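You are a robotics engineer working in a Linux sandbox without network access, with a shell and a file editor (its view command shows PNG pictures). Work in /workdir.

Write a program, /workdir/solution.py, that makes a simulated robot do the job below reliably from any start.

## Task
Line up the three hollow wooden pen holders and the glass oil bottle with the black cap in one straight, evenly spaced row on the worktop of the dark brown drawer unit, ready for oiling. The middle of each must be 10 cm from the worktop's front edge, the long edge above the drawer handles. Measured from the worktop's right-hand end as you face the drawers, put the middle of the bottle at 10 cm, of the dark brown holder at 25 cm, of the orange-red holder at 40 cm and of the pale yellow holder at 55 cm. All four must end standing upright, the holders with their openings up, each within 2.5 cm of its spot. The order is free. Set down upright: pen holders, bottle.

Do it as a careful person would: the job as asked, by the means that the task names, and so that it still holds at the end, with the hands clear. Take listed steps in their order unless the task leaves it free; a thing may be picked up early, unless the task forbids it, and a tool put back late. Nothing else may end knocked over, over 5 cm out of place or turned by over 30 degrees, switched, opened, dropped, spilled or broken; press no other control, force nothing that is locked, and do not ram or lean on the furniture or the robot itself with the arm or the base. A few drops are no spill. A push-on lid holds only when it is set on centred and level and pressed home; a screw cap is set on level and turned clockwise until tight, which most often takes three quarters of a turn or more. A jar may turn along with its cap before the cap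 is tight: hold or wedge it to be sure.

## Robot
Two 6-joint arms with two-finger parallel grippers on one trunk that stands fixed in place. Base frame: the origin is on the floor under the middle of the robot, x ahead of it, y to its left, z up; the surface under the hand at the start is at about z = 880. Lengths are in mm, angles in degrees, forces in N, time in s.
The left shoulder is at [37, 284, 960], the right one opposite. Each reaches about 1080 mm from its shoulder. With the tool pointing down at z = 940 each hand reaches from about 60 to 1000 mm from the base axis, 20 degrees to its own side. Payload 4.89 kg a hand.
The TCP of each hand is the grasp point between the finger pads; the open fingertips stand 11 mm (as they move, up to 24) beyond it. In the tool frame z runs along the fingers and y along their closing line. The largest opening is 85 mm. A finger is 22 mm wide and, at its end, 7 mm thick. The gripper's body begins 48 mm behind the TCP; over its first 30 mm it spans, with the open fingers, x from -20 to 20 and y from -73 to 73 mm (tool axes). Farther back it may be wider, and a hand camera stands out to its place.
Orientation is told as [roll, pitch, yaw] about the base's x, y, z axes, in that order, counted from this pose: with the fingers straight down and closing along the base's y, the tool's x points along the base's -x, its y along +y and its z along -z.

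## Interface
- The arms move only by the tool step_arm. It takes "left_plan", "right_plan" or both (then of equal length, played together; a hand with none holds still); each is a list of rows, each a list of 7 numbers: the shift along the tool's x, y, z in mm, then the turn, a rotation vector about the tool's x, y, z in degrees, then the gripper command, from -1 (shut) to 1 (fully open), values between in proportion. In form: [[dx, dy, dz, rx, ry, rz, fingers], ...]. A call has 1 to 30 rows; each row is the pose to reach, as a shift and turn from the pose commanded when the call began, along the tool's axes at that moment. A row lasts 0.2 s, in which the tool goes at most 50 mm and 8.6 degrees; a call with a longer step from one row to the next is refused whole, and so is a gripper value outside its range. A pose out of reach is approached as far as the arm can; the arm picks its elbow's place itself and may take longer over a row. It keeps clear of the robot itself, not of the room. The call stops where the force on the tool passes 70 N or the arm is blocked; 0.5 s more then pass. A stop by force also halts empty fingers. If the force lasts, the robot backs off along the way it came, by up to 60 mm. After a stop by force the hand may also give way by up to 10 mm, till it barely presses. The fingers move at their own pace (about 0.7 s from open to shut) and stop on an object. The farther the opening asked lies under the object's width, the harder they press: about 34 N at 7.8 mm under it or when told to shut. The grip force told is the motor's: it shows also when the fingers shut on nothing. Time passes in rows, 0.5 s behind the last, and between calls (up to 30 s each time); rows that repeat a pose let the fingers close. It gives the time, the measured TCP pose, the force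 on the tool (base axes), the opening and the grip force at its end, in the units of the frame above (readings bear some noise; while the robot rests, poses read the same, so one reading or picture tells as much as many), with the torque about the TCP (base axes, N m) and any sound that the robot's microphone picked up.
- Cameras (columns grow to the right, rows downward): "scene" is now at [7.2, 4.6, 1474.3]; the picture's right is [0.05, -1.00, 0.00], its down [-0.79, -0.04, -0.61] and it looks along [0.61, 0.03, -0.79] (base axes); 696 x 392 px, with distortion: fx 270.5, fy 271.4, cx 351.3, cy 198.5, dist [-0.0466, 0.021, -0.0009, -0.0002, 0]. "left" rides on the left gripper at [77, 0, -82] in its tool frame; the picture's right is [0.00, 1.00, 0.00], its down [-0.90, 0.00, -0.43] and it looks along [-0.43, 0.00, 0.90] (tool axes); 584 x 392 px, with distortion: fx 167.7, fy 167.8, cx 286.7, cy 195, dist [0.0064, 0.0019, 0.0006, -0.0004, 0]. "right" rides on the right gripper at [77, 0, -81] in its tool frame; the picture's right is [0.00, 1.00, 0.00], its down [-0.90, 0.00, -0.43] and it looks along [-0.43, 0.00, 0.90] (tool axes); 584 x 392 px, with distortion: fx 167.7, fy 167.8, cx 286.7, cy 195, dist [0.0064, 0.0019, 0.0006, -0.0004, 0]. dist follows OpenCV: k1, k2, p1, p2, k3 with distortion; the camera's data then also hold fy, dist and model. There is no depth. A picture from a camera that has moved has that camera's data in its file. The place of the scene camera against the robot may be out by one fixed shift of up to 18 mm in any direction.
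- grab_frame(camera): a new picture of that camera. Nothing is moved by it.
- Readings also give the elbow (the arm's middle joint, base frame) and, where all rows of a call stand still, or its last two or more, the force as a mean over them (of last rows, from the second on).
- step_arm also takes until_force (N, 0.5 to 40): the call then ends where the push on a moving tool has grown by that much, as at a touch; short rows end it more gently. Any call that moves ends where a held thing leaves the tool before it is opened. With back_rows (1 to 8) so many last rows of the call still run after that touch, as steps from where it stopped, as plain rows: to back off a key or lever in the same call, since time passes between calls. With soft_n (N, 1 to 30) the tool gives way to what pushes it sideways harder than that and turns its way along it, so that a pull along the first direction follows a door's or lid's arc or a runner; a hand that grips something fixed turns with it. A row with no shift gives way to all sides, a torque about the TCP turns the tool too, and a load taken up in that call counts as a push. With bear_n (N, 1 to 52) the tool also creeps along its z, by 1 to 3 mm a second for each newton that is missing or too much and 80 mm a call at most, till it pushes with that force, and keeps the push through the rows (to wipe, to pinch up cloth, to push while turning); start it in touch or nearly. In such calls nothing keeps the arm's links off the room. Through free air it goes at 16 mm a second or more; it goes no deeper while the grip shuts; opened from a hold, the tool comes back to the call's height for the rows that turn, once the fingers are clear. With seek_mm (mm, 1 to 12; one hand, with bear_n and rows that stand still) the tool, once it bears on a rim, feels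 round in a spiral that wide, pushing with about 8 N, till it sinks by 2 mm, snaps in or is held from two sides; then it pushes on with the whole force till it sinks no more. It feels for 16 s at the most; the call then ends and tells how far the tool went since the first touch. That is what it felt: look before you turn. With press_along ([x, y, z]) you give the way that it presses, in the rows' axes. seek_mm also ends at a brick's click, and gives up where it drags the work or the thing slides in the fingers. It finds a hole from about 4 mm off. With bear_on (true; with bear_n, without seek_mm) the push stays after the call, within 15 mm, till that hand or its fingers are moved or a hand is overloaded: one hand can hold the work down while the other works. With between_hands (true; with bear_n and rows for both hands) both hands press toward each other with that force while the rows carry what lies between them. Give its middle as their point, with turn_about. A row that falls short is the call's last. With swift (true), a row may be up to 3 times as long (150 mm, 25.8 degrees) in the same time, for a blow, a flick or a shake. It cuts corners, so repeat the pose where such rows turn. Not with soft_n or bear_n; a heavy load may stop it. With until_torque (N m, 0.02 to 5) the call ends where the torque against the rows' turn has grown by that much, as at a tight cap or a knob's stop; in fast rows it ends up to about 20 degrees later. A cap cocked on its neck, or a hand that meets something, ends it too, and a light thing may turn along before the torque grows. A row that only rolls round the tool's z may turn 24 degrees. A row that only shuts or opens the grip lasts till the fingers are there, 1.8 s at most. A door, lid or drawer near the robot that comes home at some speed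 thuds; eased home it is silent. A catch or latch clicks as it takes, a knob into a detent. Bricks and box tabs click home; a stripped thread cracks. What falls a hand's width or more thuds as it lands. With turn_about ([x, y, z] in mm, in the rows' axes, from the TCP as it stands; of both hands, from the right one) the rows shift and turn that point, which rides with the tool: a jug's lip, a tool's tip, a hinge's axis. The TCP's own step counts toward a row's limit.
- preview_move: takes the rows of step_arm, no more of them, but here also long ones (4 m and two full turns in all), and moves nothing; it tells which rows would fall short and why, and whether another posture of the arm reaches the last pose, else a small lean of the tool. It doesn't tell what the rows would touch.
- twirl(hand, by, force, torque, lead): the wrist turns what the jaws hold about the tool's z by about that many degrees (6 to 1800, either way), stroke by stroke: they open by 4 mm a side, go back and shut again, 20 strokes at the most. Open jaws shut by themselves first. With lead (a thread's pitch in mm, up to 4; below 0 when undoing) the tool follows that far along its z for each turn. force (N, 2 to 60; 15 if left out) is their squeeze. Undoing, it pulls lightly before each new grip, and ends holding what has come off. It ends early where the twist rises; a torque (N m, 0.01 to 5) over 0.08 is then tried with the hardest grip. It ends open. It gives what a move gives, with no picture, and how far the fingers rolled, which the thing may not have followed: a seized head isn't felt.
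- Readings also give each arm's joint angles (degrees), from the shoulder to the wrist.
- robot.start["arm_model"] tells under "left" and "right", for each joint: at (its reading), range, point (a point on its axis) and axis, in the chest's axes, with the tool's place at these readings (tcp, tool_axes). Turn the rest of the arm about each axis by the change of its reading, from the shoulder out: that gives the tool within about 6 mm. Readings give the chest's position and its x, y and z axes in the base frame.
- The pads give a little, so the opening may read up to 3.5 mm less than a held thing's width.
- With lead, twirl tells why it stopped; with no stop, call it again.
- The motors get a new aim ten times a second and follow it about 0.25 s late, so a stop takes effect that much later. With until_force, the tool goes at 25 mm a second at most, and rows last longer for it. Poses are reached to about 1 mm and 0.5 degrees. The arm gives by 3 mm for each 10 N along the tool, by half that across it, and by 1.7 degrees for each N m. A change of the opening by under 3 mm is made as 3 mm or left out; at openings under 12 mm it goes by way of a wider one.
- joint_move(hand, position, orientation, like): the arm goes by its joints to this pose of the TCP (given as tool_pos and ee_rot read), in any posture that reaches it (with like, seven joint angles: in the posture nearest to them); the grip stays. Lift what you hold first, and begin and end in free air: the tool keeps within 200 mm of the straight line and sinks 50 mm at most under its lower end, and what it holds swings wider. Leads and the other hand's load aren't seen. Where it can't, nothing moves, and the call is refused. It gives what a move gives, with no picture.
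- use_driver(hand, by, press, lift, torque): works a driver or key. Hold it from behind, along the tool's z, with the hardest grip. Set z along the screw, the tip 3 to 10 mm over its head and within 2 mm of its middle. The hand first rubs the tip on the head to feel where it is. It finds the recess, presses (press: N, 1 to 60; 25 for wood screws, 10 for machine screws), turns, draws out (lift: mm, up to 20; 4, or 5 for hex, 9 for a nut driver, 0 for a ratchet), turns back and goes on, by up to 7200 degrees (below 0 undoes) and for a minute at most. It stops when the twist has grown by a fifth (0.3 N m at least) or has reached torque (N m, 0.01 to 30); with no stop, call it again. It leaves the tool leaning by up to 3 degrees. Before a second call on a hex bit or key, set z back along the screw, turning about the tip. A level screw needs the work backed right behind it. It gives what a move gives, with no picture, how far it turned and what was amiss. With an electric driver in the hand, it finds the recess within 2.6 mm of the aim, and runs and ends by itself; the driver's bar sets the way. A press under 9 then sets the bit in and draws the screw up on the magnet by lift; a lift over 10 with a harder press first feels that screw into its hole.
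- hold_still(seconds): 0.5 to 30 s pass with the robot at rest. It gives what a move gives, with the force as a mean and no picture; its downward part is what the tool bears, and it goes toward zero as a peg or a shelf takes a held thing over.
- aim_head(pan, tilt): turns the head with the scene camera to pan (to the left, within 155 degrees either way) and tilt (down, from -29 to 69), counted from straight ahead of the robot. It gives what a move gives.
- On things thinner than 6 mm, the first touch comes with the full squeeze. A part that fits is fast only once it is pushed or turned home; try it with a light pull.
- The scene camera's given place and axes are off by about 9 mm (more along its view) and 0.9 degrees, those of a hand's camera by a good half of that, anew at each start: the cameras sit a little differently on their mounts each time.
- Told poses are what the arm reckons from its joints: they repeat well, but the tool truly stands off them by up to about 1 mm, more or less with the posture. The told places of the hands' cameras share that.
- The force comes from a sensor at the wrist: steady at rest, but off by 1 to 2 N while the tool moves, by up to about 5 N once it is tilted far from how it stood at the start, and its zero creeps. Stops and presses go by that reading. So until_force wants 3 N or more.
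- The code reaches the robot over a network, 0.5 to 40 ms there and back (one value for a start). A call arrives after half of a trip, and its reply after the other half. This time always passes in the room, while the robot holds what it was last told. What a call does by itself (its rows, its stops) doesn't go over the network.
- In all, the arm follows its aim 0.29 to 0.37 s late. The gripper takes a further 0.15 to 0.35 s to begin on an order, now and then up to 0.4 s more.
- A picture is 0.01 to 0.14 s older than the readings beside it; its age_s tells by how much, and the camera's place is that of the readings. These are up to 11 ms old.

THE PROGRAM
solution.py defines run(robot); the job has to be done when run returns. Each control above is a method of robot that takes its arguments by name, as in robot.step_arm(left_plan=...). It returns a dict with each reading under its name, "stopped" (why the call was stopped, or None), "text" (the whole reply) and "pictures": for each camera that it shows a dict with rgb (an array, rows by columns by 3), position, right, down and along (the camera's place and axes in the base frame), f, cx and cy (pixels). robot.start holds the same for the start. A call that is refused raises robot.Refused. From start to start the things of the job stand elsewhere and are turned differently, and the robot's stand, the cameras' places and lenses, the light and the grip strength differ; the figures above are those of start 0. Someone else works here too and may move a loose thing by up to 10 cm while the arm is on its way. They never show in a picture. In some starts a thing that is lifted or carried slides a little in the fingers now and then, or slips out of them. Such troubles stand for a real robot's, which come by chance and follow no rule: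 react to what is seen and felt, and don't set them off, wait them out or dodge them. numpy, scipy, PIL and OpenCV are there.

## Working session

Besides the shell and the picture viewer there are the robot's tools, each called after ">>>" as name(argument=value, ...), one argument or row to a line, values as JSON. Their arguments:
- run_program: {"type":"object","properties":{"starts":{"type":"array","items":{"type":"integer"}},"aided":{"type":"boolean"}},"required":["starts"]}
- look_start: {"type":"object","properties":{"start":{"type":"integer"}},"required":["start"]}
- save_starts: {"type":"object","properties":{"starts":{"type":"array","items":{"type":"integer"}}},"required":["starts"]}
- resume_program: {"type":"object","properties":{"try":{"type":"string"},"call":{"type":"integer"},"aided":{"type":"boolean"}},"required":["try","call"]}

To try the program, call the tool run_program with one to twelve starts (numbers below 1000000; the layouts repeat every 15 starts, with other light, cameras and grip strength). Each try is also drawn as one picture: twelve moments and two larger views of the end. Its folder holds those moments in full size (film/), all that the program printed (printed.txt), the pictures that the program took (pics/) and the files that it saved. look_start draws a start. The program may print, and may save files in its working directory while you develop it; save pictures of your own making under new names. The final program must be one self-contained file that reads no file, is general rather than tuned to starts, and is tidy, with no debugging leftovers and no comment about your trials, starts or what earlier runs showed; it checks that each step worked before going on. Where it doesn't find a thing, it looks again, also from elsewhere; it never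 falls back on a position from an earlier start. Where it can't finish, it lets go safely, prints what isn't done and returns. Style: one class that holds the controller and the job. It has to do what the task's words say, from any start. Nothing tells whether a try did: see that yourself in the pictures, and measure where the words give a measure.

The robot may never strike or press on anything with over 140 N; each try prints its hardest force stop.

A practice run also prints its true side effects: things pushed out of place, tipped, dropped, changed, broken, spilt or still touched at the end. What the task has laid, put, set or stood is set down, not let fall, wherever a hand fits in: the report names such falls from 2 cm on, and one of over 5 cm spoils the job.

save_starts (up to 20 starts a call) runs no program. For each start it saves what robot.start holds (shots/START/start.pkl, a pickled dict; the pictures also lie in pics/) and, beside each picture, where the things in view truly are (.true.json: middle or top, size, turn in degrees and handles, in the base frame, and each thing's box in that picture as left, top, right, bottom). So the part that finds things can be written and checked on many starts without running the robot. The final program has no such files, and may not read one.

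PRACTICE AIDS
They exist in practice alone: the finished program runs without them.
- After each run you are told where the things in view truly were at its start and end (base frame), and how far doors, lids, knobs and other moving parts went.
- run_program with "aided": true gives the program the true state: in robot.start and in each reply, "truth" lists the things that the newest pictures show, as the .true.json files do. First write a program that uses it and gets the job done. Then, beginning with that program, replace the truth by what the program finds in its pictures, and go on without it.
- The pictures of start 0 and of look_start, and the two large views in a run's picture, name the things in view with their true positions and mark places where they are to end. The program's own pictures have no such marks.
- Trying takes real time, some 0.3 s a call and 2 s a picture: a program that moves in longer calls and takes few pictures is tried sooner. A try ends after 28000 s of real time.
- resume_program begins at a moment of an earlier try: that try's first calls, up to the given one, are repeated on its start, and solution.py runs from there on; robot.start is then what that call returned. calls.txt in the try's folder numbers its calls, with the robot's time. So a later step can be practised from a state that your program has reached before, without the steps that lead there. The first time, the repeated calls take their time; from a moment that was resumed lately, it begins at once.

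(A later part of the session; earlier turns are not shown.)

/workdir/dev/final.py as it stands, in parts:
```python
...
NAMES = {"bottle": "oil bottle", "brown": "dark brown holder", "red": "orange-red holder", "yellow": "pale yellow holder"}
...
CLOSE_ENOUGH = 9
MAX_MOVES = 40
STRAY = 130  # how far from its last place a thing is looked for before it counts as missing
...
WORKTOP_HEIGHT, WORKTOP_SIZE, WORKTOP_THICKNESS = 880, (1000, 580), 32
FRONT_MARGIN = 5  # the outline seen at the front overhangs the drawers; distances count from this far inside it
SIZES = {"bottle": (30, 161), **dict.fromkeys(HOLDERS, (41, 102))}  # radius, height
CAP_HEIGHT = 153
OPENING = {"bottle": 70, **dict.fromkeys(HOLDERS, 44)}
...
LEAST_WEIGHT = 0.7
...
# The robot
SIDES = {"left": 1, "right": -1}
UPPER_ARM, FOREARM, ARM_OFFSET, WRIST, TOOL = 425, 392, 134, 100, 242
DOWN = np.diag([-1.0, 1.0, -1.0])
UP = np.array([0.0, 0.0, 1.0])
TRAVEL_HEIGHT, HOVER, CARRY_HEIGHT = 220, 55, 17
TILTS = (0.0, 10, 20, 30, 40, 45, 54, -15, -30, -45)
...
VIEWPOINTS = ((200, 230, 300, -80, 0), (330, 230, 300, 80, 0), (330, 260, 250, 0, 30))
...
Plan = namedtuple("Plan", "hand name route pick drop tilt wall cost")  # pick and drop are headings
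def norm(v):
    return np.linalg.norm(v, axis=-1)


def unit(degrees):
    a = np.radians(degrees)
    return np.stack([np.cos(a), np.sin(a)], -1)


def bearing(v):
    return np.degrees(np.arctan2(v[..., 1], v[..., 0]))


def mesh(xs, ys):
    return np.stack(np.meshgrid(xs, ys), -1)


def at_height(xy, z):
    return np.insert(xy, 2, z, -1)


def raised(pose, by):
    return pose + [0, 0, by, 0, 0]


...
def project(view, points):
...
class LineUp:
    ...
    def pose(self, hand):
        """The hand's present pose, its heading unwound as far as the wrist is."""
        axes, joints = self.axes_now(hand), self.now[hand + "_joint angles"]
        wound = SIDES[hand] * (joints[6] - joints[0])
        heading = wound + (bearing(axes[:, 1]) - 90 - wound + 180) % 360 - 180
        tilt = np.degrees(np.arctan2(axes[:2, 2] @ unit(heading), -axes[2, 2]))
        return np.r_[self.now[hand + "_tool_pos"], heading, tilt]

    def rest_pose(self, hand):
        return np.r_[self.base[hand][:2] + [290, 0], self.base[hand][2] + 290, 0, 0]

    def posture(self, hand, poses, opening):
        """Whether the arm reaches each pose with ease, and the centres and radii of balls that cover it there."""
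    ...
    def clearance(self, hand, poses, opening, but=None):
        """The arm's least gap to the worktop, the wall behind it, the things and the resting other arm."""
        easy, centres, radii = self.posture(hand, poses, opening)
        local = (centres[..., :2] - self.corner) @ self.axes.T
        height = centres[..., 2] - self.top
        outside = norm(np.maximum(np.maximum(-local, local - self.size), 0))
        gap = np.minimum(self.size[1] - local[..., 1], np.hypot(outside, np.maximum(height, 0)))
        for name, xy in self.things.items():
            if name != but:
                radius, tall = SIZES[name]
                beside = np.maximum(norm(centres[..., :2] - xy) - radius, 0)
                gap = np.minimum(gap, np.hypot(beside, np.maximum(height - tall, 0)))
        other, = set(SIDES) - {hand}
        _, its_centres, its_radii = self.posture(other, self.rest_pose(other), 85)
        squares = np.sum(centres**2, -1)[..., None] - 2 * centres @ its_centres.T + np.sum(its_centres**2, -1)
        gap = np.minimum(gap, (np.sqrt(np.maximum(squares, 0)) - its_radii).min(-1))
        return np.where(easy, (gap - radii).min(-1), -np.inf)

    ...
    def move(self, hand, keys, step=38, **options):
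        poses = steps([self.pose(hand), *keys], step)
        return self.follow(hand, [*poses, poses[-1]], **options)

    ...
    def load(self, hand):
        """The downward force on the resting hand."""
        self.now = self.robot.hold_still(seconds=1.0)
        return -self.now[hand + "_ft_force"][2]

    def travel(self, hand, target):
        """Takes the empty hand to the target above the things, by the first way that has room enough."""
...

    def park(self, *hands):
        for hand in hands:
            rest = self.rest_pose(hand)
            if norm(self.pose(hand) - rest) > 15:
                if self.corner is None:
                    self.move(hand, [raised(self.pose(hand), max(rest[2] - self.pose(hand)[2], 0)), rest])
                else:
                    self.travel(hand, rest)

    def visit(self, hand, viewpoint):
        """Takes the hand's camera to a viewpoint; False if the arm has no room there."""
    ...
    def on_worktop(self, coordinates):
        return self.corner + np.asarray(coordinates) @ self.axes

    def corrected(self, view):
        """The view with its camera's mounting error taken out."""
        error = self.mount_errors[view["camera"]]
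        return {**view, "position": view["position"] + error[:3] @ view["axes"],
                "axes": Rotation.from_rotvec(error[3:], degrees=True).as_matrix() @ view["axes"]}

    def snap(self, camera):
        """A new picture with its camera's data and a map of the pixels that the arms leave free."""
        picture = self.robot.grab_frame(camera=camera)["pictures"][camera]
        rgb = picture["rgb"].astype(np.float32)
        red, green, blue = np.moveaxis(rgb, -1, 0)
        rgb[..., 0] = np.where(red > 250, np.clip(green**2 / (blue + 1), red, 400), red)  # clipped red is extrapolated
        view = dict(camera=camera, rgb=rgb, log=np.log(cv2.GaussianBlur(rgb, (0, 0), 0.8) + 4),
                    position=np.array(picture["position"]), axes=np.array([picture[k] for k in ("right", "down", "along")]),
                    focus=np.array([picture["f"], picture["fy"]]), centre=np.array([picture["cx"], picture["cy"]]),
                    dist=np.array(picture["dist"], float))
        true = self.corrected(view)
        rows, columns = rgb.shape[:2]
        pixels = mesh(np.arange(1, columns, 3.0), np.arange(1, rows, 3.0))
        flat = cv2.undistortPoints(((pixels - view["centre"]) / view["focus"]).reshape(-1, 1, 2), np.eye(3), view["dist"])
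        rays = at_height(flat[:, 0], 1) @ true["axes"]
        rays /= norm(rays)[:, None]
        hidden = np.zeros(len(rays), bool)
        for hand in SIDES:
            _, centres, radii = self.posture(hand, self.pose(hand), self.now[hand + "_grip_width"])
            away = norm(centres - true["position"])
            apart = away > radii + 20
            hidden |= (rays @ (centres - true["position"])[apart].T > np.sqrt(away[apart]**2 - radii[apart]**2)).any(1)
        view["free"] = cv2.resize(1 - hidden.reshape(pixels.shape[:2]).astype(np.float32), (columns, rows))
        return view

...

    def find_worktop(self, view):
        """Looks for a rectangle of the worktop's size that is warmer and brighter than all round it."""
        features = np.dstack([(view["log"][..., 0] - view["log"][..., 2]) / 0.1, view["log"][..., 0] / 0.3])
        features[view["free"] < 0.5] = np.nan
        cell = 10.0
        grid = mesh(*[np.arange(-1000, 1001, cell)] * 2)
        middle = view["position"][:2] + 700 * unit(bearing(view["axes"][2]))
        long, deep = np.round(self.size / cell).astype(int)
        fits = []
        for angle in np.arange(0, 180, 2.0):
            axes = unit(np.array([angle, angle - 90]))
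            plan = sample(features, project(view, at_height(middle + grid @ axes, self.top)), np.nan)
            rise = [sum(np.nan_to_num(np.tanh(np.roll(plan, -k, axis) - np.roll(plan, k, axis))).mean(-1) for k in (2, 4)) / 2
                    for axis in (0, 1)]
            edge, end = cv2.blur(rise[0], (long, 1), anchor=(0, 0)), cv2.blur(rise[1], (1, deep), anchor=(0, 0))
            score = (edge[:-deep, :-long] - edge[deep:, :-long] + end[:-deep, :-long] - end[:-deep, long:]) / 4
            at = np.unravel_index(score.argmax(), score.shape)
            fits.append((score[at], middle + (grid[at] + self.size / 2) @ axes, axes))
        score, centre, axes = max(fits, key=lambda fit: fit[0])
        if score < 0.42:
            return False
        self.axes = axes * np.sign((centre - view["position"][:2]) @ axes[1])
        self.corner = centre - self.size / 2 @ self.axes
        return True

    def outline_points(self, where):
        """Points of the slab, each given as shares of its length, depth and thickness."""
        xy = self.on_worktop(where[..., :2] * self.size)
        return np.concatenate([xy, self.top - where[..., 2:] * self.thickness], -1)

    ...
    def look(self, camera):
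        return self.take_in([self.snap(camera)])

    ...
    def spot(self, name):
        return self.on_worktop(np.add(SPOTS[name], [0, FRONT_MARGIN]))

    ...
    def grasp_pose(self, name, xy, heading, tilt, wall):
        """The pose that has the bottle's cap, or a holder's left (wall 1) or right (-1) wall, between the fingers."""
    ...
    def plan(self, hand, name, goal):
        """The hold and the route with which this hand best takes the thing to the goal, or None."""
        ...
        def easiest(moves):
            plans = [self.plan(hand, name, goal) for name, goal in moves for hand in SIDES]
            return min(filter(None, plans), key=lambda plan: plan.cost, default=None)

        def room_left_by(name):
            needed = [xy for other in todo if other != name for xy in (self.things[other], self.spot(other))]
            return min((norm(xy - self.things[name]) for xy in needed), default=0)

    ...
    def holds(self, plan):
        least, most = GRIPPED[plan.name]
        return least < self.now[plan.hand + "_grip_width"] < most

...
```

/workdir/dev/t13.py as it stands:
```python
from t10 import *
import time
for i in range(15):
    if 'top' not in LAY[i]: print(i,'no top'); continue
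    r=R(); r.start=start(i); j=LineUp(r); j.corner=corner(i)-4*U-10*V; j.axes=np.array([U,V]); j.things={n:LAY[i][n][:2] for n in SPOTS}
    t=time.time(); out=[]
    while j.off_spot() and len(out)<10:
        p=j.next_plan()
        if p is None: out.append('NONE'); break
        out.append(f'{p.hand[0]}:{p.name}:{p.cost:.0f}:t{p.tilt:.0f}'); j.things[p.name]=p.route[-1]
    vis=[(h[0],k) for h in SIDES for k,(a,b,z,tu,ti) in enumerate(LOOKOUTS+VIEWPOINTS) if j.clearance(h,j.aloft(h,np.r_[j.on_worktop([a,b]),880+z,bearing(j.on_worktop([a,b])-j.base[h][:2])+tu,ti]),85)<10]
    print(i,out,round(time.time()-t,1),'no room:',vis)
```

```bash
cd /workdir; sed -n 400,800p dev/final.py
```

```text
    # ---------------------------------------------------------------- the things

    def colour_scores(self, view, plan, cell):
        """For each thing, how well the picture's colours fit its standing at each point of the plan."""
        pixels = project(view, at_height(plan, self.top))
        seen = sample(view["free"], pixels) > 0.9
        if seen.sum() < 200:
            return {}
        red, green, blue = np.moveaxis(view["log"] - np.median(sample(view["log"], pixels)[seen], 0), -1, 0)
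        width = 0.05 * (1 + np.maximum(-red, 0))
        misfits = []
        for rg, gb, rg_gain, gb_gain, darkest, brightest in COLOURS.values():
            level = np.clip(red, darkest, brightest)
            hue = (red - green - rg + rg_gain * level) ** 2 + (green - blue - gb + gb_gain * level) ** 2
            misfits.append(hue / width**2 + ((red - level) / 0.12) ** 2)
        odds = np.exp((np.min(misfits, 0) - misfits) / 2)
        maps = dict(zip(COLOURS, odds / odds.sum(0) * view["free"]))

        def share(image, radius, heights):
            layers = np.mean([sample(image, project(view, at_height(plan, self.top + z))) for z in heights], 0)
            disc = cv2.getStructuringElement(cv2.MORPH_ELLIPSE, (2 * round(radius / cell) + 1,) * 2).astype(np.float32)
            return cv2.filter2D(layers, -1, disc / disc.sum())

        body = share(np.dstack([maps[name] - maps["worktop"] - maps["wall"] for name in HOLDERS]), 35, (10, 40, 70, 98))
        scores = dict(zip(HOLDERS, np.moveaxis(body, -1, 0)))
        cap = share(maps["black"], 10, (CAP_HEIGHT - 4, CAP_HEIGHT + 4))
        dark_around = share(maps["black"] + maps["brown"] + 1 - view["free"], 32, (CAP_HEIGHT,))
        oil = share(maps["red"] + maps["yellow"] + maps["wall"], 20, (10, 40))
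        scores["bottle"] = cap * np.clip(2 - 2 * dark_around, 0, 1) * np.clip(0.4 + oil, 0, 1)
        return scores

    def fit_outline(self, view, name, xy, shifts):
        """Shifts the outline of an upright holder or of the cap to the picture's edges: place, sharpness, share in view."""
        if name == "bottle":
            radius, low, high, contrast = 14.3, 146, 159, 0.9
            rims = [(14.3, 160.5, "far"), (14.3, 144, "near")]
        else:
            radius, low, high, contrast = 38, 15, 80, 0.4
            rims = [(32, 102, "all"), (40, 97, "far"), (40.5, 3, "near")]
        away = view["position"][:2] - xy
        graze = np.degrees(np.arccos(radius / max(norm(away), radius)))
        turns = np.arange(-180, 180, 9.0)
        arcs = dict(all=turns, near=turns[abs(turns) < graze], far=turns[abs(turns) >= graze])
        points = [at_height(r * unit(bearing(away) + arcs[arc]), z) for r, z, arc in rims]
        tangents = [np.cross(UP, rim) / r for rim, (r, _, _) in zip(points, rims)]
        if graze > 30:
            for side in (-1, 1):
                points.append([np.r_[radius * unit(bearing(away) + side * graze), z] for z in np.linspace(low, high, 6)])
                tangents.append([UP] * 6)
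        points = np.vstack(points) + np.r_[xy, self.top]
        normals = (project(view, points + np.vstack(tangents)) - project(view, points))[:, ::-1] * [1, -1]
        normals *= 1.1 / (norm(normals)[:, None] + 1e-9)
        shifts = mesh(shifts, shifts).reshape(-1, 2)
        pixels = project(view, points + at_height(shifts, 0)[:, None])
        free = sample(view["free"], pixels) > 0.9
        edge = np.tanh(norm(sample(view["log"], pixels + normals) - sample(view["log"], pixels - normals)) / contrast)
        score = np.where(free, edge, 0.3).mean(1) + 1e-6
        best = score.argmax()
        weights = np.maximum(score - 0.96 * score[best], 0) * (norm(shifts - shifts[best]) < 5)
        return xy + weights @ shifts / weights.sum(), edge[best, free[best]].sum() / max(free[best].sum(), 1), free[best].mean()

    def sight(self, view, name, plan, score):
        """The best match for the thing standing upright, near its last place unless it is missing, or None."""
        last = self.things[name] if np.isfinite(self.doubt[name]) else None
        guesses, peaks = [], score.copy()
        if last is not None:
            if self.fit_outline(view, name, last, [0])[2] < 0.5:
                return None
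            guesses.append(last)
            peaks[norm(plan - last) > STRAY + self.doubt[name]] = 0
        for _ in range(3):
            peak = np.unravel_index(peaks.argmax(), peaks.shape)
            if peaks[peak] > 0.25:
                guesses.append(plan[peak])
            peaks[norm(plan - plan[peak]) < 45] = 0
        matches = []
        for xy in guesses:
            xy, _, _ = self.fit_outline(view, name, xy, np.arange(-24, 25, 1.5))
            xy, sharpness, seen = self.fit_outline(view, name, xy, np.arange(-4, 4.1, 0.5))
            colour = score[norm(plan - xy) < 8].max(initial=0)
            confirms = last is not None and norm(xy - last) < 12
            ease, least_seen = (0.85, 0.5) if confirms else (1, 0.8)
            if sharpness > ease * LEAST_SHARPNESS[name] and colour > ease * LEAST_COLOUR[name] and seen > least_seen:
                eye = view["position"] - np.r_[xy, self.top + SIZES[name][1]]
                doubt = (1 + eye @ eye / max(eye[2], 1) / 120) / seen**2
                matches.append(Sighting(xy, doubt, sharpness + 0.3 * (colour + seen)))
        return max(matches, key=lambda match: match.merit, default=None)

    def take_in(self, views):
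        """Updates the places of the standing things from the views and tells which of them are shown."""
        cell = 5
        plan = self.on_worktop(mesh(np.arange(0, self.size[0], cell), np.arange(0, self.size[1], cell)))
        shown = {}
        for view in map(self.corrected, views):
            for name, score in self.colour_scores(view, plan, cell).items():
                held = self.holding and self.holding.name == name
                if not held and (match := self.sight(view, name, plan, score)):
                    shown.setdefault(name, []).append(match)
        for name, matches in shown.items():
            best = max(matches, key=lambda match: match.merit)
            xy, doubt, _ = min((match for match in matches if norm(match.xy - best.xy) < 25), key=lambda match: match.doubt)
            shift = xy - self.things.get(name, xy)
            if norm(shift) < 3 * doubt + self.doubt[name]:
                xy = xy - shift * doubt**2 / (doubt**2 + self.doubt[name]**2)
                doubt = min(doubt, self.doubt[name])
            self.things[name], self.doubt[name] = xy, doubt
        return set(shown)

    def look(self, camera):
        return self.take_in([self.snap(camera)])

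    def look_round(self, limit):
        """Looks from one place after another until every thing's doubt is under the limit."""
        for viewpoint in LOOKOUTS + VIEWPOINTS:
            for hand in SIDES:
                if max(self.doubt.values()) >= limit and self.visit(hand, viewpoint):
                    self.look(hand)
        return max(self.doubt.values()) < limit

    # ---------------------------------------------------------------- planning

    def spot(self, name):
        return self.on_worktop(np.add(SPOTS[name], [0, FRONT_MARGIN]))

    def off_spot(self):
        return [name for name, xy in self.things.items() if norm(xy - self.spot(name)) > CLOSE_ENOUGH]

    def places(self):
        """A grid of places well inside the worktop's edges."""
        return self.on_worktop(mesh(np.arange(70, self.size[0] - 60, 35), np.arange(70, self.size[1] - 60, 35)).reshape(-1, 2))

    def grasp_pose(self, name, xy, heading, tilt, wall):
        """The pose that has the bottle's cap, or a holder's left (wall 1) or right (-1) wall, between the fingers."""
        heading, tilt, wall = np.broadcast_arrays(heading, tilt, wall)
        if name == "bottle":
            back, aside, z = 6 * np.sin(np.radians(tilt)), 0 * tilt, CAP_HEIGHT + 6 * np.cos(np.radians(tilt))
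        else:
            back, aside, z = 5 * np.clip(tilt / 15, -1, 1), wall * (34 - abs(tilt) / 25), SIZES[name][1] - 8 + abs(tilt) / 9
        at = xy - back[..., None] * unit(heading) + aside[..., None] * unit(heading + 90)
        return np.concatenate([at, np.stack([self.top + z, heading, tilt], -1)], -1)

    def route(self, hand, name, goal):
        """The corners of a short way for a thing that keeps it away from the others, or None."""
        start = self.things[name]
        nodes = np.vstack([start, goal, self.places()])
        far = norm(nodes - self.base[hand][:2])
        stretch = np.maximum(far - max(far[0], far[1], 820), 0)
        nodes, stretch = nodes[stretch < 80], stretch[stretch < 80]
        a, d = nodes[:, None], nodes[None] - nodes[:, None]
        length = norm(d) + 1e-6
        cost = length + 25 + 2 * stretch
        for other, xy in self.things.items():
            if other != name:
                nearest = a + np.clip(np.sum((xy - a) * d, -1) / length**2, 0, 1)[..., None] * d
                touch = SIZES[name][0] + SIZES[other][0]
                gap = norm(nearest - xy) - touch
                least = np.full(gap.shape, 12.0)
                least[0] = min(12, norm(start - xy) - touch - 0.5)
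                least[1:, 1] = 8
                wish = 70 if other == "bottle" else 45
                cost += np.where(gap < least, np.inf, length * 3 * np.clip(1 - gap / wish, 0, 1) ** 2)
        total, before = dijkstra(cost, indices=0, return_predecessors=True)
        if not np.isfinite(total[1]):
            return None
        path = [1]
        while path[-1]:
            path.append(before[path[-1]])
        return nodes[path[::-1]]

    def carry_poses(self, plan):
        at = np.r_[0, np.cumsum(norm(np.diff(plan.route, axis=0)) + 1e-6)]
        s = np.linspace(0, 1, int(max(at[-1] / 18, abs(plan.drop - plan.pick) / 4)) + 2)
        xy = np.stack([np.interp(s * at[-1], at, k) for k in plan.route.T], -1)
        return raised(self.grasp_pose(plan.name, xy, plan.pick + s * (plan.drop - plan.pick), plan.tilt, plan.wall), CARRY_HEIGHT)

    def plan(self, hand, name, goal):
        """The hold and the route with which this hand best takes the thing to the goal, or None."""
        route = self.route(hand, name, goal)
        if route is None:
            return None
        turn, tilt, wall = np.meshgrid(np.arange(-150, 151, 15.0), TILTS, [1] if name == "bottle" else [1, -1], indexing="ij")

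        def weigh(xy):
            heading = bearing(xy - self.base[hand][:2]) + turn
            pose = self.grasp_pose(name, xy, heading, tilt, wall)
            hover = raised(pose, HOVER)
            high = self.aloft(hand, hover)
            gap = self.clearance(hand, np.array([pose, hover, (hover + high) / 2, high]), OPENING[name], but=name).min(0)
            cost = 3 * np.clip(40 - gap, 0, 40) + abs(turn) / 8 + norm(high[..., :2] - pose[..., :2]) / 4
            return heading, np.where(gap > 6, cost, np.inf)

        (picks, pick_cost), (drops, drop_cost) = weigh(route[0]), weigh(goal)
        here = self.pose(hand)
        pick_cost += abs(tilt) * np.where(tilt < 0, 1.2, 0.7) + (abs(picks - here[3]) + norm(route[0] - here[:2])) / 20
        for failed in self.failures:
            if (failed.hand, failed.name) == (hand, name):
                pick_cost += 40 * (abs(picks - failed.pick) < 25)
        detour = norm(np.diff(route, axis=0)).sum() - norm(goal - route[0])
        crowding = sum(max(140 - norm(xy - goal), 0) for other, xy in self.things.items() if other != name)
        pick_cost += detour / 5 + crowding + 200 * self.set_aside.count(name)
        cost = pick_cost[:, None] + drop_cost[None] + abs(picks[:, None] - drops[None]) / 8
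        best, least = None, np.inf
        for i, j, k, m in zip(*np.unravel_index(np.argsort(cost, axis=None)[:150], cost.shape)):
            if cost[i, j, k, m] >= least:
                break
            plan = Plan(hand, name, route, picks[i, k, m], drops[j, k, m], tilt[i, k, m], wall[i, k, m], cost[i, j, k, m])
            gap = self.clearance(hand, self.carry_poses(plan), 30, but=name).min()
            total = plan.cost + 2 * max(30 - gap, 0)
            if gap > 6 and total < least:
                best, least = plan._replace(cost=total), total
        return best

    def next_plan(self):
        """The easiest move of a thing to its spot; failing that, of the thing most in the way to a free place."""
        def easiest(moves):
            plans = [self.plan(hand, name, goal) for name, goal in moves for hand in SIDES]
            return min(filter(None, plans), key=lambda plan: plan.cost, default=None)

        def room_left_by(name):
            needed = [xy for other in todo if other != name for xy in (self.things[other], self.spot(other))]
            return min((norm(xy - self.things[name]) for xy in needed), default=0)

        todo = self.off_spot()
        if plan := easiest([(name, self.spot(name)) for name in todo]):
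            return plan
        taken = np.array([*self.things.values(), *map(self.spot, SPOTS)])
        free = [xy for xy in sorted(self.places(), key=norm) if norm(taken - xy).min() > 130]
        for name in sorted(self.things, key=room_left_by):
            if room_left_by(name) < 200 and (plan := easiest([(name, xy) for xy in free[:20:4]])):
                self.set_aside.append(name)
                return plan
        return None

    # ---------------------------------------------------------------- the job

    def survey(self):
        """Finds and measures the worktop, with the things on it."""
        self.park(*SIDES)
        for pan in (0, -35, 35, -70, 70):
            self.now = self.robot.aim_head(pan=pan, tilt=45)
            view = self.snap("scene")
            if self.find_worktop(view):
                middle = self.on_worktop(self.size / 2)
                self.now = self.robot.aim_head(pan=float(bearing(middle - view["position"][:2])), tilt=45)
                views = [self.snap("scene")]
                if self.fit_worktop(views, (60, 30, 12)):
                    views += [self.snap(hand) for hand in SIDES for viewpoint in VIEWPOINTS if self.visit(hand, viewpoint)]
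                    if self.fit_worktop(views, (40, 20, 10, 5)):
                        self.take_in(views)
                        return True
                    self.park(*SIDES)
        return False

    def holds(self, plan):
        least, most = GRIPPED[plan.name]
        return least < self.now[plan.hand + "_grip_width"] < most

    def pick_pose(self, plan):
        return self.grasp_pose(plan.name, self.things[plan.name], plan.pick, plan.tilt, plan.wall)

    def approach(self, plan):
        """Brings the open hand over the thing; True if its camera shows the thing still where the plan has it."""
        hand, name = plan.hand, plan.name
        self.park(*set(SIDES) - {hand})
        self.opening[hand] = OPENING[name]
        for low in (False, True):
            hover = raised(self.pick_pose(plan), HOVER)
            if not (self.move(hand, [hover], 25) if low else self.travel(hand, self.aloft(hand, hover))):
                self.failures.append(plan)
                return False
            shown = name in self.look(hand)
            if norm(self.things[name] - plan.route[0]) > 7:
                return False
        if not shown:
            self.doubt[name] = np.inf
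            self.failures.append(plan)
        return shown

    def take(self, plan):
        """Feels down to the grasp, shuts the hand and lifts the thing; True if it is between the fingers."""
        hand, name = plan.hand, plan.name
        pose, aimed_at = self.pick_pose(plan), self.things[name]
        if not self.move(hand, [raised(pose, HOVER), pose], 5, until_force=5):
            return False
        self.look(hand)
        if norm(self.things[name] - aimed_at) > 8:
            return False
        self.tare = self.load(hand)
        self.holding = plan
        self.grip(hand, 0)
        return self.holds(plan) and self.move(hand, [raised(pose, CARRY_HEIGHT)], 6)

    def carry(self, plan):
        """Follows the route leg by leg, as long as the thing hangs free in the fingers and the others stay put."""
        poses, before = self.carry_poses(plan), dict(self.things)
        for first in range(0, len(poses), 7):
            if not self.holds(plan) or self.load(plan.hand) - self.tare < LEAST_WEIGHT:
                print(f"The {NAMES[plan.name]} has slipped; it will be taken anew.")
                return
            self.look("scene")
            if any(norm(self.things[name] - xy) > 15 for name, xy in before.items()):
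                return
            if not self.follow(plan.hand, poses[first:first + 7]):
                return

    def let_go(self, plan):
        """Lowers a held thing until it stands, opens the hand and rises clear."""
        hand, name = plan.hand, plan.name
        if self.holding:
            pose = self.pose(hand)
            standing = self.grasp_pose(name, np.zeros(2), pose[3], plan.tilt, plan.wall)
            self.things[name], self.doubt[name] = pose[:2] - standing[:2], UNCHECKED
            if self.holds(plan):
                self.move(hand, [raised(pose, standing[2] - pose[2] - 8)], 2, until_force=3.5)
            if self.now[hand + "_grip_width"] > 3:
                self.grip(hand, OPENING[name])
            self.holding = None
        self.move(hand, [raised(self.pose(hand), HOVER)], 15)

    def transfer(self, plan):
        if not self.approach(plan):
            return
        if self.take(plan):
            self.carry(plan)
        else:
            self.failures.append(plan)
        self.let_go(plan)
        if plan.name not in self.look(plan.hand):
            self.doubt[plan.name] = np.inf

    def find_missing(self):
        if np.inf in self.doubt.values():
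            self.park(*SIDES)
            self.look("scene")
        return self.look_round(np.inf)

    def inspect(self):
        """Measures the row anew from above, then takes the hands away and looks once more."""
        self.doubt = dict.fromkeys(SPOTS, UNCHECKED)
        if not self.look_round(CLOSE_ENOUGH):
            self.doubt = {name: doubt if doubt < UNCHECKED else np.inf for name, doubt in self.doubt.items()}
        self.park(*SIDES)
        self.look("scene")
        return np.inf not in self.doubt.values() and not self.off_spot()

    def line_up(self):
        for _ in range(MAX_MOVES):
            if not self.find_missing():
                return
            if self.off_spot():
                plan = self.next_plan()
                if plan is None:
                    return
                self.transfer(plan)
            elif self.inspect():
                return

    def report(self):
        for name in SPOTS:
            if self.doubt[name] == np.inf:
                print(f"Not done: the {NAMES[name]} was not found standing on the worktop.")
            else:
                verdict = "Not done" if name in self.off_spot() else "Done"
                print(f"{verdict}: the {NAMES[name]} stands {norm(self.things[name] - self.spot(name)):.0f} mm from its spot.")

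    def run(self):
        try:
            if self.survey():
                self.line_up()
            else:
                print("Not done: the worktop was not found.")
        except self.robot.Refused as refusal:
            print("Stopped, as a call was refused:", refusal)
        if self.holding:
            self.let_go(self.holding)
        self.park(*SIDES)
        self.report()


def run(robot):
    LineUp(robot).run()
```

```bash
cd /workdir/dev; cp final.py final_before_edits.py; python3 - <<'EOF'
import re
s = open('final.py').read()
def rep(a, b, n=1):
    global s
    assert s.count(a) == n, (s.count(a), a)
    s = s.replace(a, b)

# 1 park
rep('''    def park(self, *hands):
        for hand in hands:
            rest = self.rest_pose(hand)
            if norm(self.pose(hand) - rest) > 15:
                if self.corner is None:
                    self.move(hand, [raised(self.pose(hand), max(rest[2] - self.pose(hand)[2], 0)), rest])
                else:
                    self.travel(hand, rest)
''', '''    def parked(self, hand):
        return norm(self.pose(hand) - self.rest_pose(hand)) < 15

    def park(self, *hands):
        """Draws the hands back, clear of the worktop and of each other; True if they got there."""
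        for hand in hands:
            here, rest = self.pose(hand), self.rest_pose(hand)
            if self.parked(hand):
                continue
            if self.corner is None:
                self.move(hand, [raised(here, max(rest[2] - here[2], 0)), rest])
            else:
                self.travel(hand, rest)
        return all(map(self.parked, hands))
''')
rep('''        self.park(*set(SIDES) - {hand})
        return self.travel(hand, pose)
''', '''        return self.park(OTHER[hand]) and self.travel(hand, pose)
''')
rep('''        hand, name = plan.hand, plan.name
        self.park(*set(SIDES) - {hand})
        self.opening[hand] = OPENING[name]
''', '''        hand, name = plan.hand, plan.name
        if not self.park(OTHER[hand]):
            self.failures.append(plan)
            return False
        self.opening[hand] = OPENING[name]
''')
rep('''        other, = set(SIDES) - {hand}
        _, its_centres, its_radii = self.posture(other, self.rest_pose(other), 85)
''', '''        _, its_centres, its_radii = self.posture(OTHER[hand], self.rest_pose(OTHER[hand]), 85)
''')
rep('''SIDES = {"left": 1, "right": -1}
''', '''SIDES = {"left": 1, "right": -1}
OTHER = {"left": "right", "right": "left"}
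''')

# 2 let_go
rep('''            if self.holds(plan):
                self.move(hand, [raised(pose, standing[2] - pose[2] - 8)], 2, until_force=3.5)
            if self.now[hand + "_grip_width"] > 3:
''', '''            for _ in range(3):
                if not self.holds(plan):
                    break
                self.move(hand, [np.r_[pose[:2], standing[2] - 8, pose[3:]]], 2, until_force=3.5)
                if self.pose(hand)[2] < standing[2] + 4 or not self.bears(hand):
                    break
            if self.now[hand + "_grip_width"] > 3:
''')
rep('''            if not self.holds(plan) or self.load(plan.hand) - self.tare < LEAST_WEIGHT:
''', '''            if not (self.holds(plan) and self.bears(plan.hand)):
''')
rep('''    def pick_pose(self, plan):
''', '''    def bears(self, hand):
        """Whether a weight hangs on the hand."""
        return self.load(hand) - self.tare > LEAST_WEIGHT

    def pick_pose(self, plan):
''')

# 3 next_plan
rep('''            if room_left_by(name) < 200 and (plan := easiest([(name, xy) for xy in free[:20:4]])):
''', '''            in_the_way = name in todo or room_left_by(name) < 200
            if in_the_way and (plan := easiest([(name, xy) for xy in free[:20:4]])):
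''')
rep('''            return min((norm(xy - self.things[name]) for xy in needed), default=0)
''', '''            return min((norm(xy - self.things[name]) for xy in needed), default=np.inf)
''')
rep('MAX_MOVES = 40', 'MAX_MOVES = 60')

# 5 names
a, b = s.index('    def find_worktop'), s.index('    def outline_points')
s = s[:a] + re.sub(r'\bplan\b', 'flat', s[a:b]) + s[b:]
a, b = s.index('    def colour_scores'), s.index('    def look(self, camera)')
part = s[a:b].replace('at each point of the plan', 'at each point of the grid')
s = s[:a] + re.sub(r'\bplan\b', 'grid', part) + s[b:]
open('final.py', 'w').write(s)
EOF
awk 'length>120 {print NR": "$0}' final.py
```

```text
21: NAMES = {"bottle": "oil bottle", "brown": "dark brown holder", "red": "orange-red holder", "yellow": "pale yellow holder"}
183:         finger = [(half + 3, tip - 8, 12), (half + 5, tip - 22, 13), (half + 9, tip - 38, 16), (half + 15, tip - 56, 22),
299:                     position=np.array(picture["position"]), axes=np.array([picture[k] for k in ("right", "down", "along")]),
305:         flat = cv2.undistortPoints(((pixels - view["centre"]) / view["focus"]).reshape(-1, 1, 2), np.eye(3), view["dist"])
331:             rise = [sum(np.nan_to_num(np.tanh(np.roll(flat, -k, axis) - np.roll(flat, k, axis))).mean(-1) for k in (2, 4)) / 2
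350:         """Rows of outline point, pixel and normal where the picture shows the slab's outline within reach of its estimate."""
360:             where[..., 2] = (eye[axis] - far) * outward > 0  # where the slab's side shows, its lower edge is the outline
365:             scale = np.sum((project(view, points[:, 4] + np.r_[outward * self.axes[axis], 0]) - pixels[:, 4]) * normal, -1)
372:             strength *= np.roll(free, 4, 1) & np.roll(free, -4, 1) & (abs(offsets) < np.clip(reach * abs(scale), 2.5, 36)[:, None])
391:             return np.concatenate([np.sum((project(self.corrected(view), self.outline_points(m[:, :3])) - m[:, 3:5]) * m[:, 5:], -1)
399:         x = np.r_[self.corner, bearing(self.axes[0]), self.top, self.size, self.thickness, np.ravel(list(self.mount_errors.values()))]
438:         """Shifts the outline of an upright holder or of the cap to the picture's edges: place, sharpness, share in view."""
453:                 points.append([np.r_[radius * unit(bearing(away) + side * graze), z] for z in np.linspace(low, high, 6)])
465:         return xy + weights @ shifts / weights.sum(), edge[best, free[best]].sum() / max(free[best].sum(), 1), free[best].mean()
506:             xy, doubt, _ = min((match for match in matches if norm(match.xy - best.xy) < 25), key=lambda match: match.doubt)
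535:         return self.on_worktop(mesh(np.arange(70, self.size[0] - 60, 35), np.arange(70, self.size[1] - 60, 35)).reshape(-1, 2))
543:             back, aside, z = 5 * np.clip(tilt / 15, -1, 1), wall * (34 - abs(tilt) / 25), SIZES[name][1] - 8 + abs(tilt) / 9
579:         return raised(self.grasp_pose(plan.name, xy, plan.pick + s * (plan.drop - plan.pick), plan.tilt, plan.wall), CARRY_HEIGHT)
586:         turn, tilt, wall = np.meshgrid(np.arange(-150, 151, 15.0), TILTS, [1] if name == "bottle" else [1, -1], indexing="ij")
593:             gap = self.clearance(hand, np.array([pose, hover, (hover + high) / 2, high]), OPENING[name], but=name).min(0)
611:             plan = Plan(hand, name, route, picks[i, k, m], drops[j, k, m], tilt[i, k, m], wall[i, k, m], cost[i, j, k, m])
653:                     views += [self.snap(hand) for hand in SIDES for viewpoint in VIEWPOINTS if self.visit(hand, viewpoint)]
780:                 print(f"{verdict}: the {NAMES[name]} stands {norm(self.things[name] - self.spot(name)):.0f} mm from its spot.")
```

```bash
cd /workdir/dev; diff final_before_edits.py final.py | head -150; awk 'length>120' final.py | wc -l
```

```text
24c24
< MAX_MOVES = 40
---
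> MAX_MOVES = 60
49a50
> OTHER = {"left": "right", "right": "left"}
200,201c201
<         other, = set(SIDES) - {hand}
<         _, its_centres, its_radii = self.posture(other, self.rest_pose(other), 85)
---
>         _, its_centres, its_radii = self.posture(OTHER[hand], self.rest_pose(OTHER[hand]), 85)
256a257,259
>     def parked(self, hand):
>         return norm(self.pose(hand) - self.rest_pose(hand)) < 15
> 
257a261
>         """Draws the hands back, clear of the worktop and of each other; True if they got there."""
259,264c263,270
<             rest = self.rest_pose(hand)
<             if norm(self.pose(hand) - rest) > 15:
<                 if self.corner is None:
<                     self.move(hand, [raised(self.pose(hand), max(rest[2] - self.pose(hand)[2], 0)), rest])
<                 else:
<                     self.travel(hand, rest)
---
>             here, rest = self.pose(hand), self.rest_pose(hand)
>             if self.parked(hand):
>                 continue
>             if self.corner is None:
>                 self.move(hand, [raised(here, max(rest[2] - here[2], 0)), rest])
>             else:
>                 self.travel(hand, rest)
>         return all(map(self.parked, hands))
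273,274c279
<         self.park(*set(SIDES) - {hand})
<         return self.travel(hand, pose)
---
>         return self.park(OTHER[hand]) and self.travel(hand, pose)
325,326c330,331
<             plan = sample(features, project(view, at_height(middle + grid @ axes, self.top)), np.nan)
<             rise = [sum(np.nan_to_num(np.tanh(np.roll(plan, -k, axis) - np.roll(plan, k, axis))).mean(-1) for k in (2, 4)) / 2
---
>             flat = sample(features, project(view, at_height(middle + grid @ axes, self.top)), np.nan)
>             rise = [sum(np.nan_to_num(np.tanh(np.roll(flat, -k, axis) - np.roll(flat, k, axis))).mean(-1) for k in (2, 4)) / 2
403,405c408,410
<     def colour_scores(self, view, plan, cell):
<         """For each thing, how well the picture's colours fit its standing at each point of the plan."""
<         pixels = project(view, at_height(plan, self.top))
---
>     def colour_scores(self, view, grid, cell):
>         """For each thing, how well the picture's colours fit its standing at each point of the grid."""
>         pixels = project(view, at_height(grid, self.top))
420c425
<             layers = np.mean([sample(image, project(view, at_height(plan, self.top + z))) for z in heights], 0)
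---
>             layers = np.mean([sample(image, project(view, at_height(grid, self.top + z))) for z in heights], 0)
462c467
<     def sight(self, view, name, plan, score):
---
>     def sight(self, view, name, grid, score):
470c475
<             peaks[norm(plan - last) > STRAY + self.doubt[name]] = 0
---
>             peaks[norm(grid - last) > STRAY + self.doubt[name]] = 0
474,475c479,480
<                 guesses.append(plan[peak])
<             peaks[norm(plan - plan[peak]) < 45] = 0
---
>                 guesses.append(grid[peak])
>             peaks[norm(grid - grid[peak]) < 45] = 0
480c485
<             colour = score[norm(plan - xy) < 8].max(initial=0)
---
>             colour = score[norm(grid - xy) < 8].max(initial=0)
492c497
<         plan = self.on_worktop(mesh(np.arange(0, self.size[0], cell), np.arange(0, self.size[1], cell)))
---
>         grid = self.on_worktop(mesh(np.arange(0, self.size[0], cell), np.arange(0, self.size[1], cell)))
495c500
<             for name, score in self.colour_scores(view, plan, cell).items():
---
>             for name, score in self.colour_scores(view, grid, cell).items():
497c502
<                 if not held and (match := self.sight(view, name, plan, score)):
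---
>                 if not held and (match := self.sight(view, name, grid, score)):
621c626
<             return min((norm(xy - self.things[name]) for xy in needed), default=0)
---
>             return min((norm(xy - self.things[name]) for xy in needed), default=np.inf)
629c634,635
<             if room_left_by(name) < 200 and (plan := easiest([(name, xy) for xy in free[:20:4]])):
---
>             in_the_way = name in todo or room_left_by(name) < 200
>             if in_the_way and (plan := easiest([(name, xy) for xy in free[:20:4]])):
657a664,667
>     def bears(self, hand):
>         """Whether a weight hangs on the hand."""
>         return self.load(hand) - self.tare > LEAST_WEIGHT
> 
664c674,676
<         self.park(*set(SIDES) - {hand})
---
>         if not self.park(OTHER[hand]):
>             self.failures.append(plan)
>             return False
697c709
<             if not self.holds(plan) or self.load(plan.hand) - self.tare < LEAST_WEIGHT:
---
>             if not (self.holds(plan) and self.bears(plan.hand)):
713,714c725,730
<             if self.holds(plan):
<                 self.move(hand, [raised(pose, standing[2] - pose[2] - 8)], 2, until_force=3.5)
---
>             for _ in range(3):
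>                 if not self.holds(plan):
>                     break
>                 self.move(hand, [np.r_[pose[:2], standing[2] - 8, pose[3:]]], 2, until_force=3.5)
>                 if self.pose(hand)[2] < standing[2] + 4 or not self.bears(hand):
>                     break
23
```

```bash
cd /workdir/dev; python3 - <<'EOF'
s = open('final.py').read()
def rep(a, b, n=1):
    global s
    assert s.count(a) == n, (s.count(a), a)
    s = s.replace(a, b)

rep('''NAMES = {"bottle": "oil bottle", "brown": "dark brown holder", "red": "orange-red holder", "yellow": "pale yellow holder"}
''', '''NAMES = {"bottle": "oil bottle", "brown": "dark brown holder",
         "red": "orange-red holder", "yellow": "pale yellow holder"}
''')
rep('''        finger = [(half + 3, tip - 8, 12), (half + 5, tip - 22, 13), (half + 9, tip - 38, 16), (half + 15, tip - 56, 22),
                  (half / 2 + 33, -68, 27), (35, -85, 28)]
''', '''        finger = [(half + 3, tip - 8, 12), (half + 5, tip - 22, 13), (half + 9, tip - 38, 16),
                  (half + 15, tip - 56, 22), (half / 2 + 33, -68, 27), (35, -85, 28)]
''')
rep('''        rgb[..., 0] = np.where(red > 250, np.clip(green**2 / (blue + 1), red, 400), red)  # clipped red is extrapolated
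        view = dict(camera=camera, rgb=rgb, log=np.log(cv2.GaussianBlur(rgb, (0, 0), 0.8) + 4),
                    position=np.array(picture["position"]), axes=np.array([picture[k] for k in ("right", "down", "along")]),
                    focus=np.array([picture["f"], picture["fy"]]), centre=np.array([picture["cx"], picture["cy"]]),
                    dist=np.array(picture["dist"], float))
''', '''        rgb[..., 0] = np.where(red > 250, np.clip(green**2 / (blue + 1), red, 400), red)  # clipped red is extrapolated
        view = dict(camera=camera, rgb=rgb, log=np.log(cv2.GaussianBlur(rgb, (0, 0), 0.8) + 4),
                    position=np.array(picture["position"]), dist=np.array(picture["dist"], float),
                    axes=np.array([picture["right"], picture["down"], picture["along"]]),
                    focus=np.array([picture["f"], picture["fy"]]), centre=np.array([picture["cx"], picture["cy"]]))
''')
rep('''        flat = cv2.undistortPoints(((pixels - view["centre"]) / view["focus"]).reshape(-1, 1, 2), np.eye(3), view["dist"])
        rays = at_height(flat[:, 0], 1) @ true["axes"]
''', '''        bent = ((pixels - view["centre"]) / view["focus"]).reshape(-1, 1, 2)
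        rays = at_height(cv2.undistortPoints(bent, np.eye(3), view["dist"])[:, 0], 1) @ true["axes"]
''')
rep('''            rise = [sum(np.nan_to_num(np.tanh(np.roll(flat, -k, axis) - np.roll(flat, k, axis))).mean(-1) for k in (2, 4)) / 2
                    for axis in (0, 1)]
''', '''            rise = [sum(np.nan_to_num(np.tanh(np.roll(flat, -k, axis) - np.roll(flat, k, axis))).mean(-1)
                        for k in (2, 4)) / 2 for axis in (0, 1)]
''')
rep('''        """Rows of outline point, pixel and normal where the picture shows the slab's outline within reach of its estimate."""
''', '''        """Rows of outline point, pixel and normal where the slab's outline shows within reach of its estimate."""
''')
rep('''            where[..., 2] = (eye[axis] - far) * outward > 0  # where the slab's side shows, its lower edge is the outline
''', '''            where[..., 2] = (eye[axis] - far) * outward > 0  # where a side shows, its lower edge is the outline
''')
rep('''            scale = np.sum((project(view, points[:, 4] + np.r_[outward * self.axes[axis], 0]) - pixels[:, 4]) * normal, -1)
''', '''            beyond = project(view, points[:, 4] + np.r_[outward * self.axes[axis], 0])
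            scale = np.sum((beyond - pixels[:, 4]) * normal, -1)
''')
rep('''            strength *= np.roll(free, 4, 1) & np.roll(free, -4, 1) & (abs(offsets) < np.clip(reach * abs(scale), 2.5, 36)[:, None])
''', '''            within = abs(offsets) < np.clip(reach * abs(scale), 2.5, 36)[:, None]
            strength *= within & np.roll(free, 4, 1) & np.roll(free, -4, 1)
''')
rep('''            return np.concatenate([np.sum((project(self.corrected(view), self.outline_points(m[:, :3])) - m[:, 3:5]) * m[:, 5:], -1)
                                   for view, m in zip(views, marks)])
''', '''            fitted = [project(self.corrected(view), self.outline_points(m[:, :3])) for view, m in zip(views, marks)]
            found = np.vstack(marks)
            return np.sum((np.vstack(fitted) - found[:, 3:5]) * found[:, 5:], -1)
''')
rep('''        x = np.r_[self.corner, bearing(self.axes[0]), self.top, self.size, self.thickness, np.ravel(list(self.mount_errors.values()))]
''', '''        errors = np.ravel(list(self.mount_errors.values()))
        x = np.r_[self.corner, bearing(self.axes[0]), self.top, self.size, self.thickness, errors]
''')
rep('''        """Shifts the outline of an upright holder or of the cap to the picture's edges: place, sharpness, share in view."""
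''', '''        """Shifts the outline of an upright holder or the cap to the picture's edges: place, sharpness, share seen."""
''')
rep('''                points.append([np.r_[radius * unit(bearing(away) + side * graze), z] for z in np.linspace(low, high, 6)])
''', '''                flank = radius * unit(bearing(away) + side * graze)
                points.append([np.r_[flank, z] for z in np.linspace(low, high, 6)])
''')
rep('''        return xy + weights @ shifts / weights.sum(), edge[best, free[best]].sum() / max(free[best].sum(), 1), free[best].mean()
''', '''        sharpness = edge[best, free[best]].sum() / max(free[best].sum(), 1)
        return xy + weights @ shifts / weights.sum(), sharpness, free[best].mean()
''')
rep('''            xy, doubt, _ = min((match for match in matches if norm(match.xy - best.xy) < 25), key=lambda match: match.doubt)
''', '''            agreeing = [match for match in matches if norm(match.xy - best.xy) < 25]
            xy, doubt, _ = min(agreeing, key=lambda match: match.doubt)
''')
rep('''        return self.on_worktop(mesh(np.arange(70, self.size[0] - 60, 35), np.arange(70, self.size[1] - 60, 35)).reshape(-1, 2))
''', '''        return self.on_worktop(mesh(*[np.arange(70, extent - 60, 35) for extent in self.size]).reshape(-1, 2))
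''')
rep('''            back, aside, z = 5 * np.clip(tilt / 15, -1, 1), wall * (34 - abs(tilt) / 25), SIZES[name][1] - 8 + abs(tilt) / 9
''', '''            back, aside = 5 * np.clip(tilt / 15, -1, 1), wall * (34 - abs(tilt) / 25)
            z = SIZES[name][1] - 8 + abs(tilt) / 9
''')
rep('''        return raised(self.grasp_pose(plan.name, xy, plan.pick + s * (plan.drop - plan.pick), plan.tilt, plan.wall), CARRY_HEIGHT)
''', '''        heading = plan.pick + s * (plan.drop - plan.pick)
        return raised(self.grasp_pose(plan.name, xy, heading, plan.tilt, plan.wall), CARRY_HEIGHT)
''')
rep('''        turn, tilt, wall = np.meshgrid(np.arange(-150, 151, 15.0), TILTS, [1] if name == "bottle" else [1, -1], indexing="ij")
''', '''        walls = [1] if name == "bottle" else [1, -1]
        turn, tilt, wall = np.meshgrid(np.arange(-150, 151, 15.0), TILTS, walls, indexing="ij")
''')
rep('''            gap = self.clearance(hand, np.array([pose, hover, (hover + high) / 2, high]), OPENING[name], but=name).min(0)
''', '''            descent = np.array([high, (hover + high) / 2, hover, pose])
            gap = self.clearance(hand, descent, OPENING[name], but=name).min(0)
''')
rep('''            plan = Plan(hand, name, route, picks[i, k, m], drops[j, k, m], tilt[i, k, m], wall[i, k, m], cost[i, j, k, m])
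''', '''            plan = Plan(hand, name, route, picks[i, k, m], drops[j, k, m], tilt[i, k, m], wall[i, k, m],
                        cost[i, j, k, m])
''')
rep('''                    views += [self.snap(hand) for hand in SIDES for viewpoint in VIEWPOINTS if self.visit(hand, viewpoint)]
''', '''                    views += [self.snap(hand) for hand in SIDES for place in VIEWPOINTS if self.visit(hand, place)]
''')
rep('''                print(f"{verdict}: the {NAMES[name]} stands {norm(self.things[name] - self.spot(name)):.0f} mm from its spot.")
''', '''                distance = norm(self.things[name] - self.spot(name))
                print(f"{verdict}: the {NAMES[name]} stands {distance:.0f} mm from its spot.")
''')
rep('''FRONT_MARGIN = 5  # the outline seen at the front overhangs the drawers; distances count from this far inside it
''', '''FRONT_MARGIN = 5  # the slab overhangs the drawers; distances from the front count from this far inside its outline
''')
open('final.py', 'w').write(s)
EOF
awk 'length>120 {print NR": "$0}' final.py; python3 -m pyflakes final.py 2>&1 | head; python3 -c "import final"; cat t17.py | head -60; (time python3 t13.py) 2>&1 | tail -25
```

```text
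python3.13: No module named pyflakes
from t10 import *
import final,collections
mode=sys.argv[1]; runs=sys.argv[2:]
rng=np.random.default_rng(0)
def degrade(pic):
    rgb=pic['rgb'].astype(np.float32)
    if mode=='blur': rgb=cv2.GaussianBlur(rgb,(0,0),1.0)
    if mode=='dim': rgb=rgb*0.6+rng.normal(0,3,rgb.shape)
    if mode=='bright': rgb=rgb*1.35
    if mode=='glare': rgb=rgb*(300/np.percentile(rgb[...,0],75))
    if mode=='cast': rgb=rgb*[0.88,1,1.15]
    return {**pic,'rgb':np.clip(rgb,0,255).astype(np.uint8)}
class J(LineUp):
    def fit_outline(s,view,name,xy,shifts):
        o=super().fit_outline(view,name,xy,shifts)
        if len(shifts)==17: s.rec.append((name,)+o)
        return o
    def colour_scores(s,view,plan,cell):
        s.sc=super().colour_scores(view,plan,cell); s.pl=plan; return s.sc
st=collections.defaultdict(list); miss=collections.Counter(); cal=[]
for d in sorted(sum((glob.glob(f'/workdir/runs/{r}_start*') for r in runs),[])):
    i=int(d.split('start')[1]); D=pickle.load(open(d+'/shots.pkl','rb')); S=D['shots']
    for s in S: s['pic']=degrade(s['pic']) if s['tag'] in('survey','approach') else s['pic']
    j=J(R()); j.rec=[]; sv=[s for s in S if s['tag']=='survey']
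    a=j.find_worktop(snap(j,sv[0])); v=snap(j,sv[1])
    if not a: print(i,'NO WORKTOP'); continue
    b=j.fit_worktop([v],(60,30,12)); views=[v]+[snap(j,s) for s in sv[2:]]; c=j.fit_worktop(views,(40,20,10,5)); sh=j.take_in(views)
    T=lambda s,n:np.array(s['truth'][n]['centre'][:2])
    cal.append([norm(j.corner-corner(i)+4*U+10*V),max(norm(j.things[n]-T(sv[-1],n)) for n in j.things)])
    if not(b and c and len(sh)==4): print(i,'survey',b,c,sh)
    for s in S:
        if s['tag']=='approach':
            tcp=np.array(s['state'][s['cam']+'_tool_pos']); n=min(SPOTS,key=lambda n:norm(T(s,n)-tcp[:2]))
            j.things,j.doubt=dict(s['belief'][0]),dict(s['belief'][1]); j.rec=[]
            sh=j.take_in([snap(j,s)]); own=[r for r in j.rec if r[0]==n and norm(r[1]-T(s,n))<8]
            if n not in sh or not own: miss[n]+=1
            if own:
                r=max(own,key=lambda r:r[2]); st[n].append([r[2],j.sc[n][norm(j.pl-r[1])<8].max(),norm(j.things[n]-T(s,n))])
print(mode,'corner err / survey err max',np.max(cal,0).round(1),'misses',dict(miss))
for n,v in st.items(): v=np.array(v); print('  ',n,len(v),'sharp min %.2f (%.2f) colour min %.2f (%.2f) err max %.1f'%(v[:,0].min(),LEAST_SHARPNESS[n],v[:,1].min(),LEAST_COLOUR[n],v[:,2].max()))
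0 ['r:red:5:t0', 'l:yellow:17:t0', 'r:bottle:29:t10', 'l:brown:44:t10'] 3.4 no room: []
1 ['r:red:7:t0', 'l:yellow:27:t10', 'r:bottle:34:t20', 'l:brown:48:t20'] 2.5 no room: []
2 ['r:red:32:t0', 'r:bottle:7:t0', 'l:yellow:42:t0', 'l:brown:41:t0'] 2.4 no room: []
3 ['r:red:6:t0', 'r:bottle:12:t0', 'l:yellow:19:t0', 'l:brown:43:t0'] 2.4 no room: []
4 ['r:red:18:t10', 'r:bottle:22:t10', 'l:yellow:38:t20', 'l:brown:62:t30'] 2.6 no room: [('r', 5)]
5 ['r:red:6:t0', 'r:bottle:15:t0', 'l:yellow:25:t0', 'l:brown:46:t20'] 2.7 no room: []
6 ['r:red:13:t0', 'r:bottle:7:t0', 'l:yellow:16:t0', 'l:brown:47:t10'] 2.5 no room: []
7 ['r:red:15:t10', 'r:bottle:23:t10', 'l:yellow:30:t10', 'l:brown:51:t20'] 3.6 no room: [('r', 5)]
8 ['r:red:18:t10', 'r:bottle:15:t0', 'l:yellow:30:t10', 'l:brown:58:t20'] 3.4 no room: [('r', 5)]
9 ['r:red:4:t0', 'r:bottle:11:t0', 'l:yellow:18:t0', 'l:brown:38:t0'] 3.7 no room: []
10 ['r:red:19:t10', 'l:yellow:22:t0', 'r:bottle:29:t10', 'l:brown:54:t20'] 2.8 no room: [('r', 5)]
11 ['r:red:13:t10', 'l:yellow:20:t0', 'l:brown:28:t0', 'r:bottle:33:t20'] 2.2 no room: [('r', 5)]
12 ['r:red:33:t0', 'r:bottle:9:t0', 'l:yellow:42:t0', 'l:brown:41:t0'] 2.4 no room: []
13 ['r:red:8:t0', 'r:bottle:15:t0', 'l:yellow:18:t0', 'l:brown:42:t0'] 2.9 no room: []
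14 ['r:red:6:t0', 'l:yellow:21:t0', 'l:brown:37:t10', 'r:bottle:54:t30'] 2.4 no room: []

real	0m42.417s
user	0m39.604s
sys	0m2.950s
```

```bash
cd /workdir/dev; (time python3 t17.py none 008) 2>&1 | tail -12; cp final.py ../solution.py; grep -n "truth\|open(\|pickle" ../solution.py; wc -l ../solution.py
```

```text
none corner err / survey err max [2.4 7.1] misses {}
   red 28 sharp min 0.69 (0.47) colour min 0.52 (0.25) err max 2.1
   yellow 28 sharp min 0.45 (0.42) colour min 0.77 (0.40) err max 3.0
   brown 39 sharp min 0.68 (0.53) colour min 0.54 (0.30) err max 3.3
   bottle 24 sharp min 0.63 (0.52) colour min 0.92 (0.60) err max 1.8

real	0m59.595s
user	1m23.883s
sys	0m1.594s
811 ../solution.py
```

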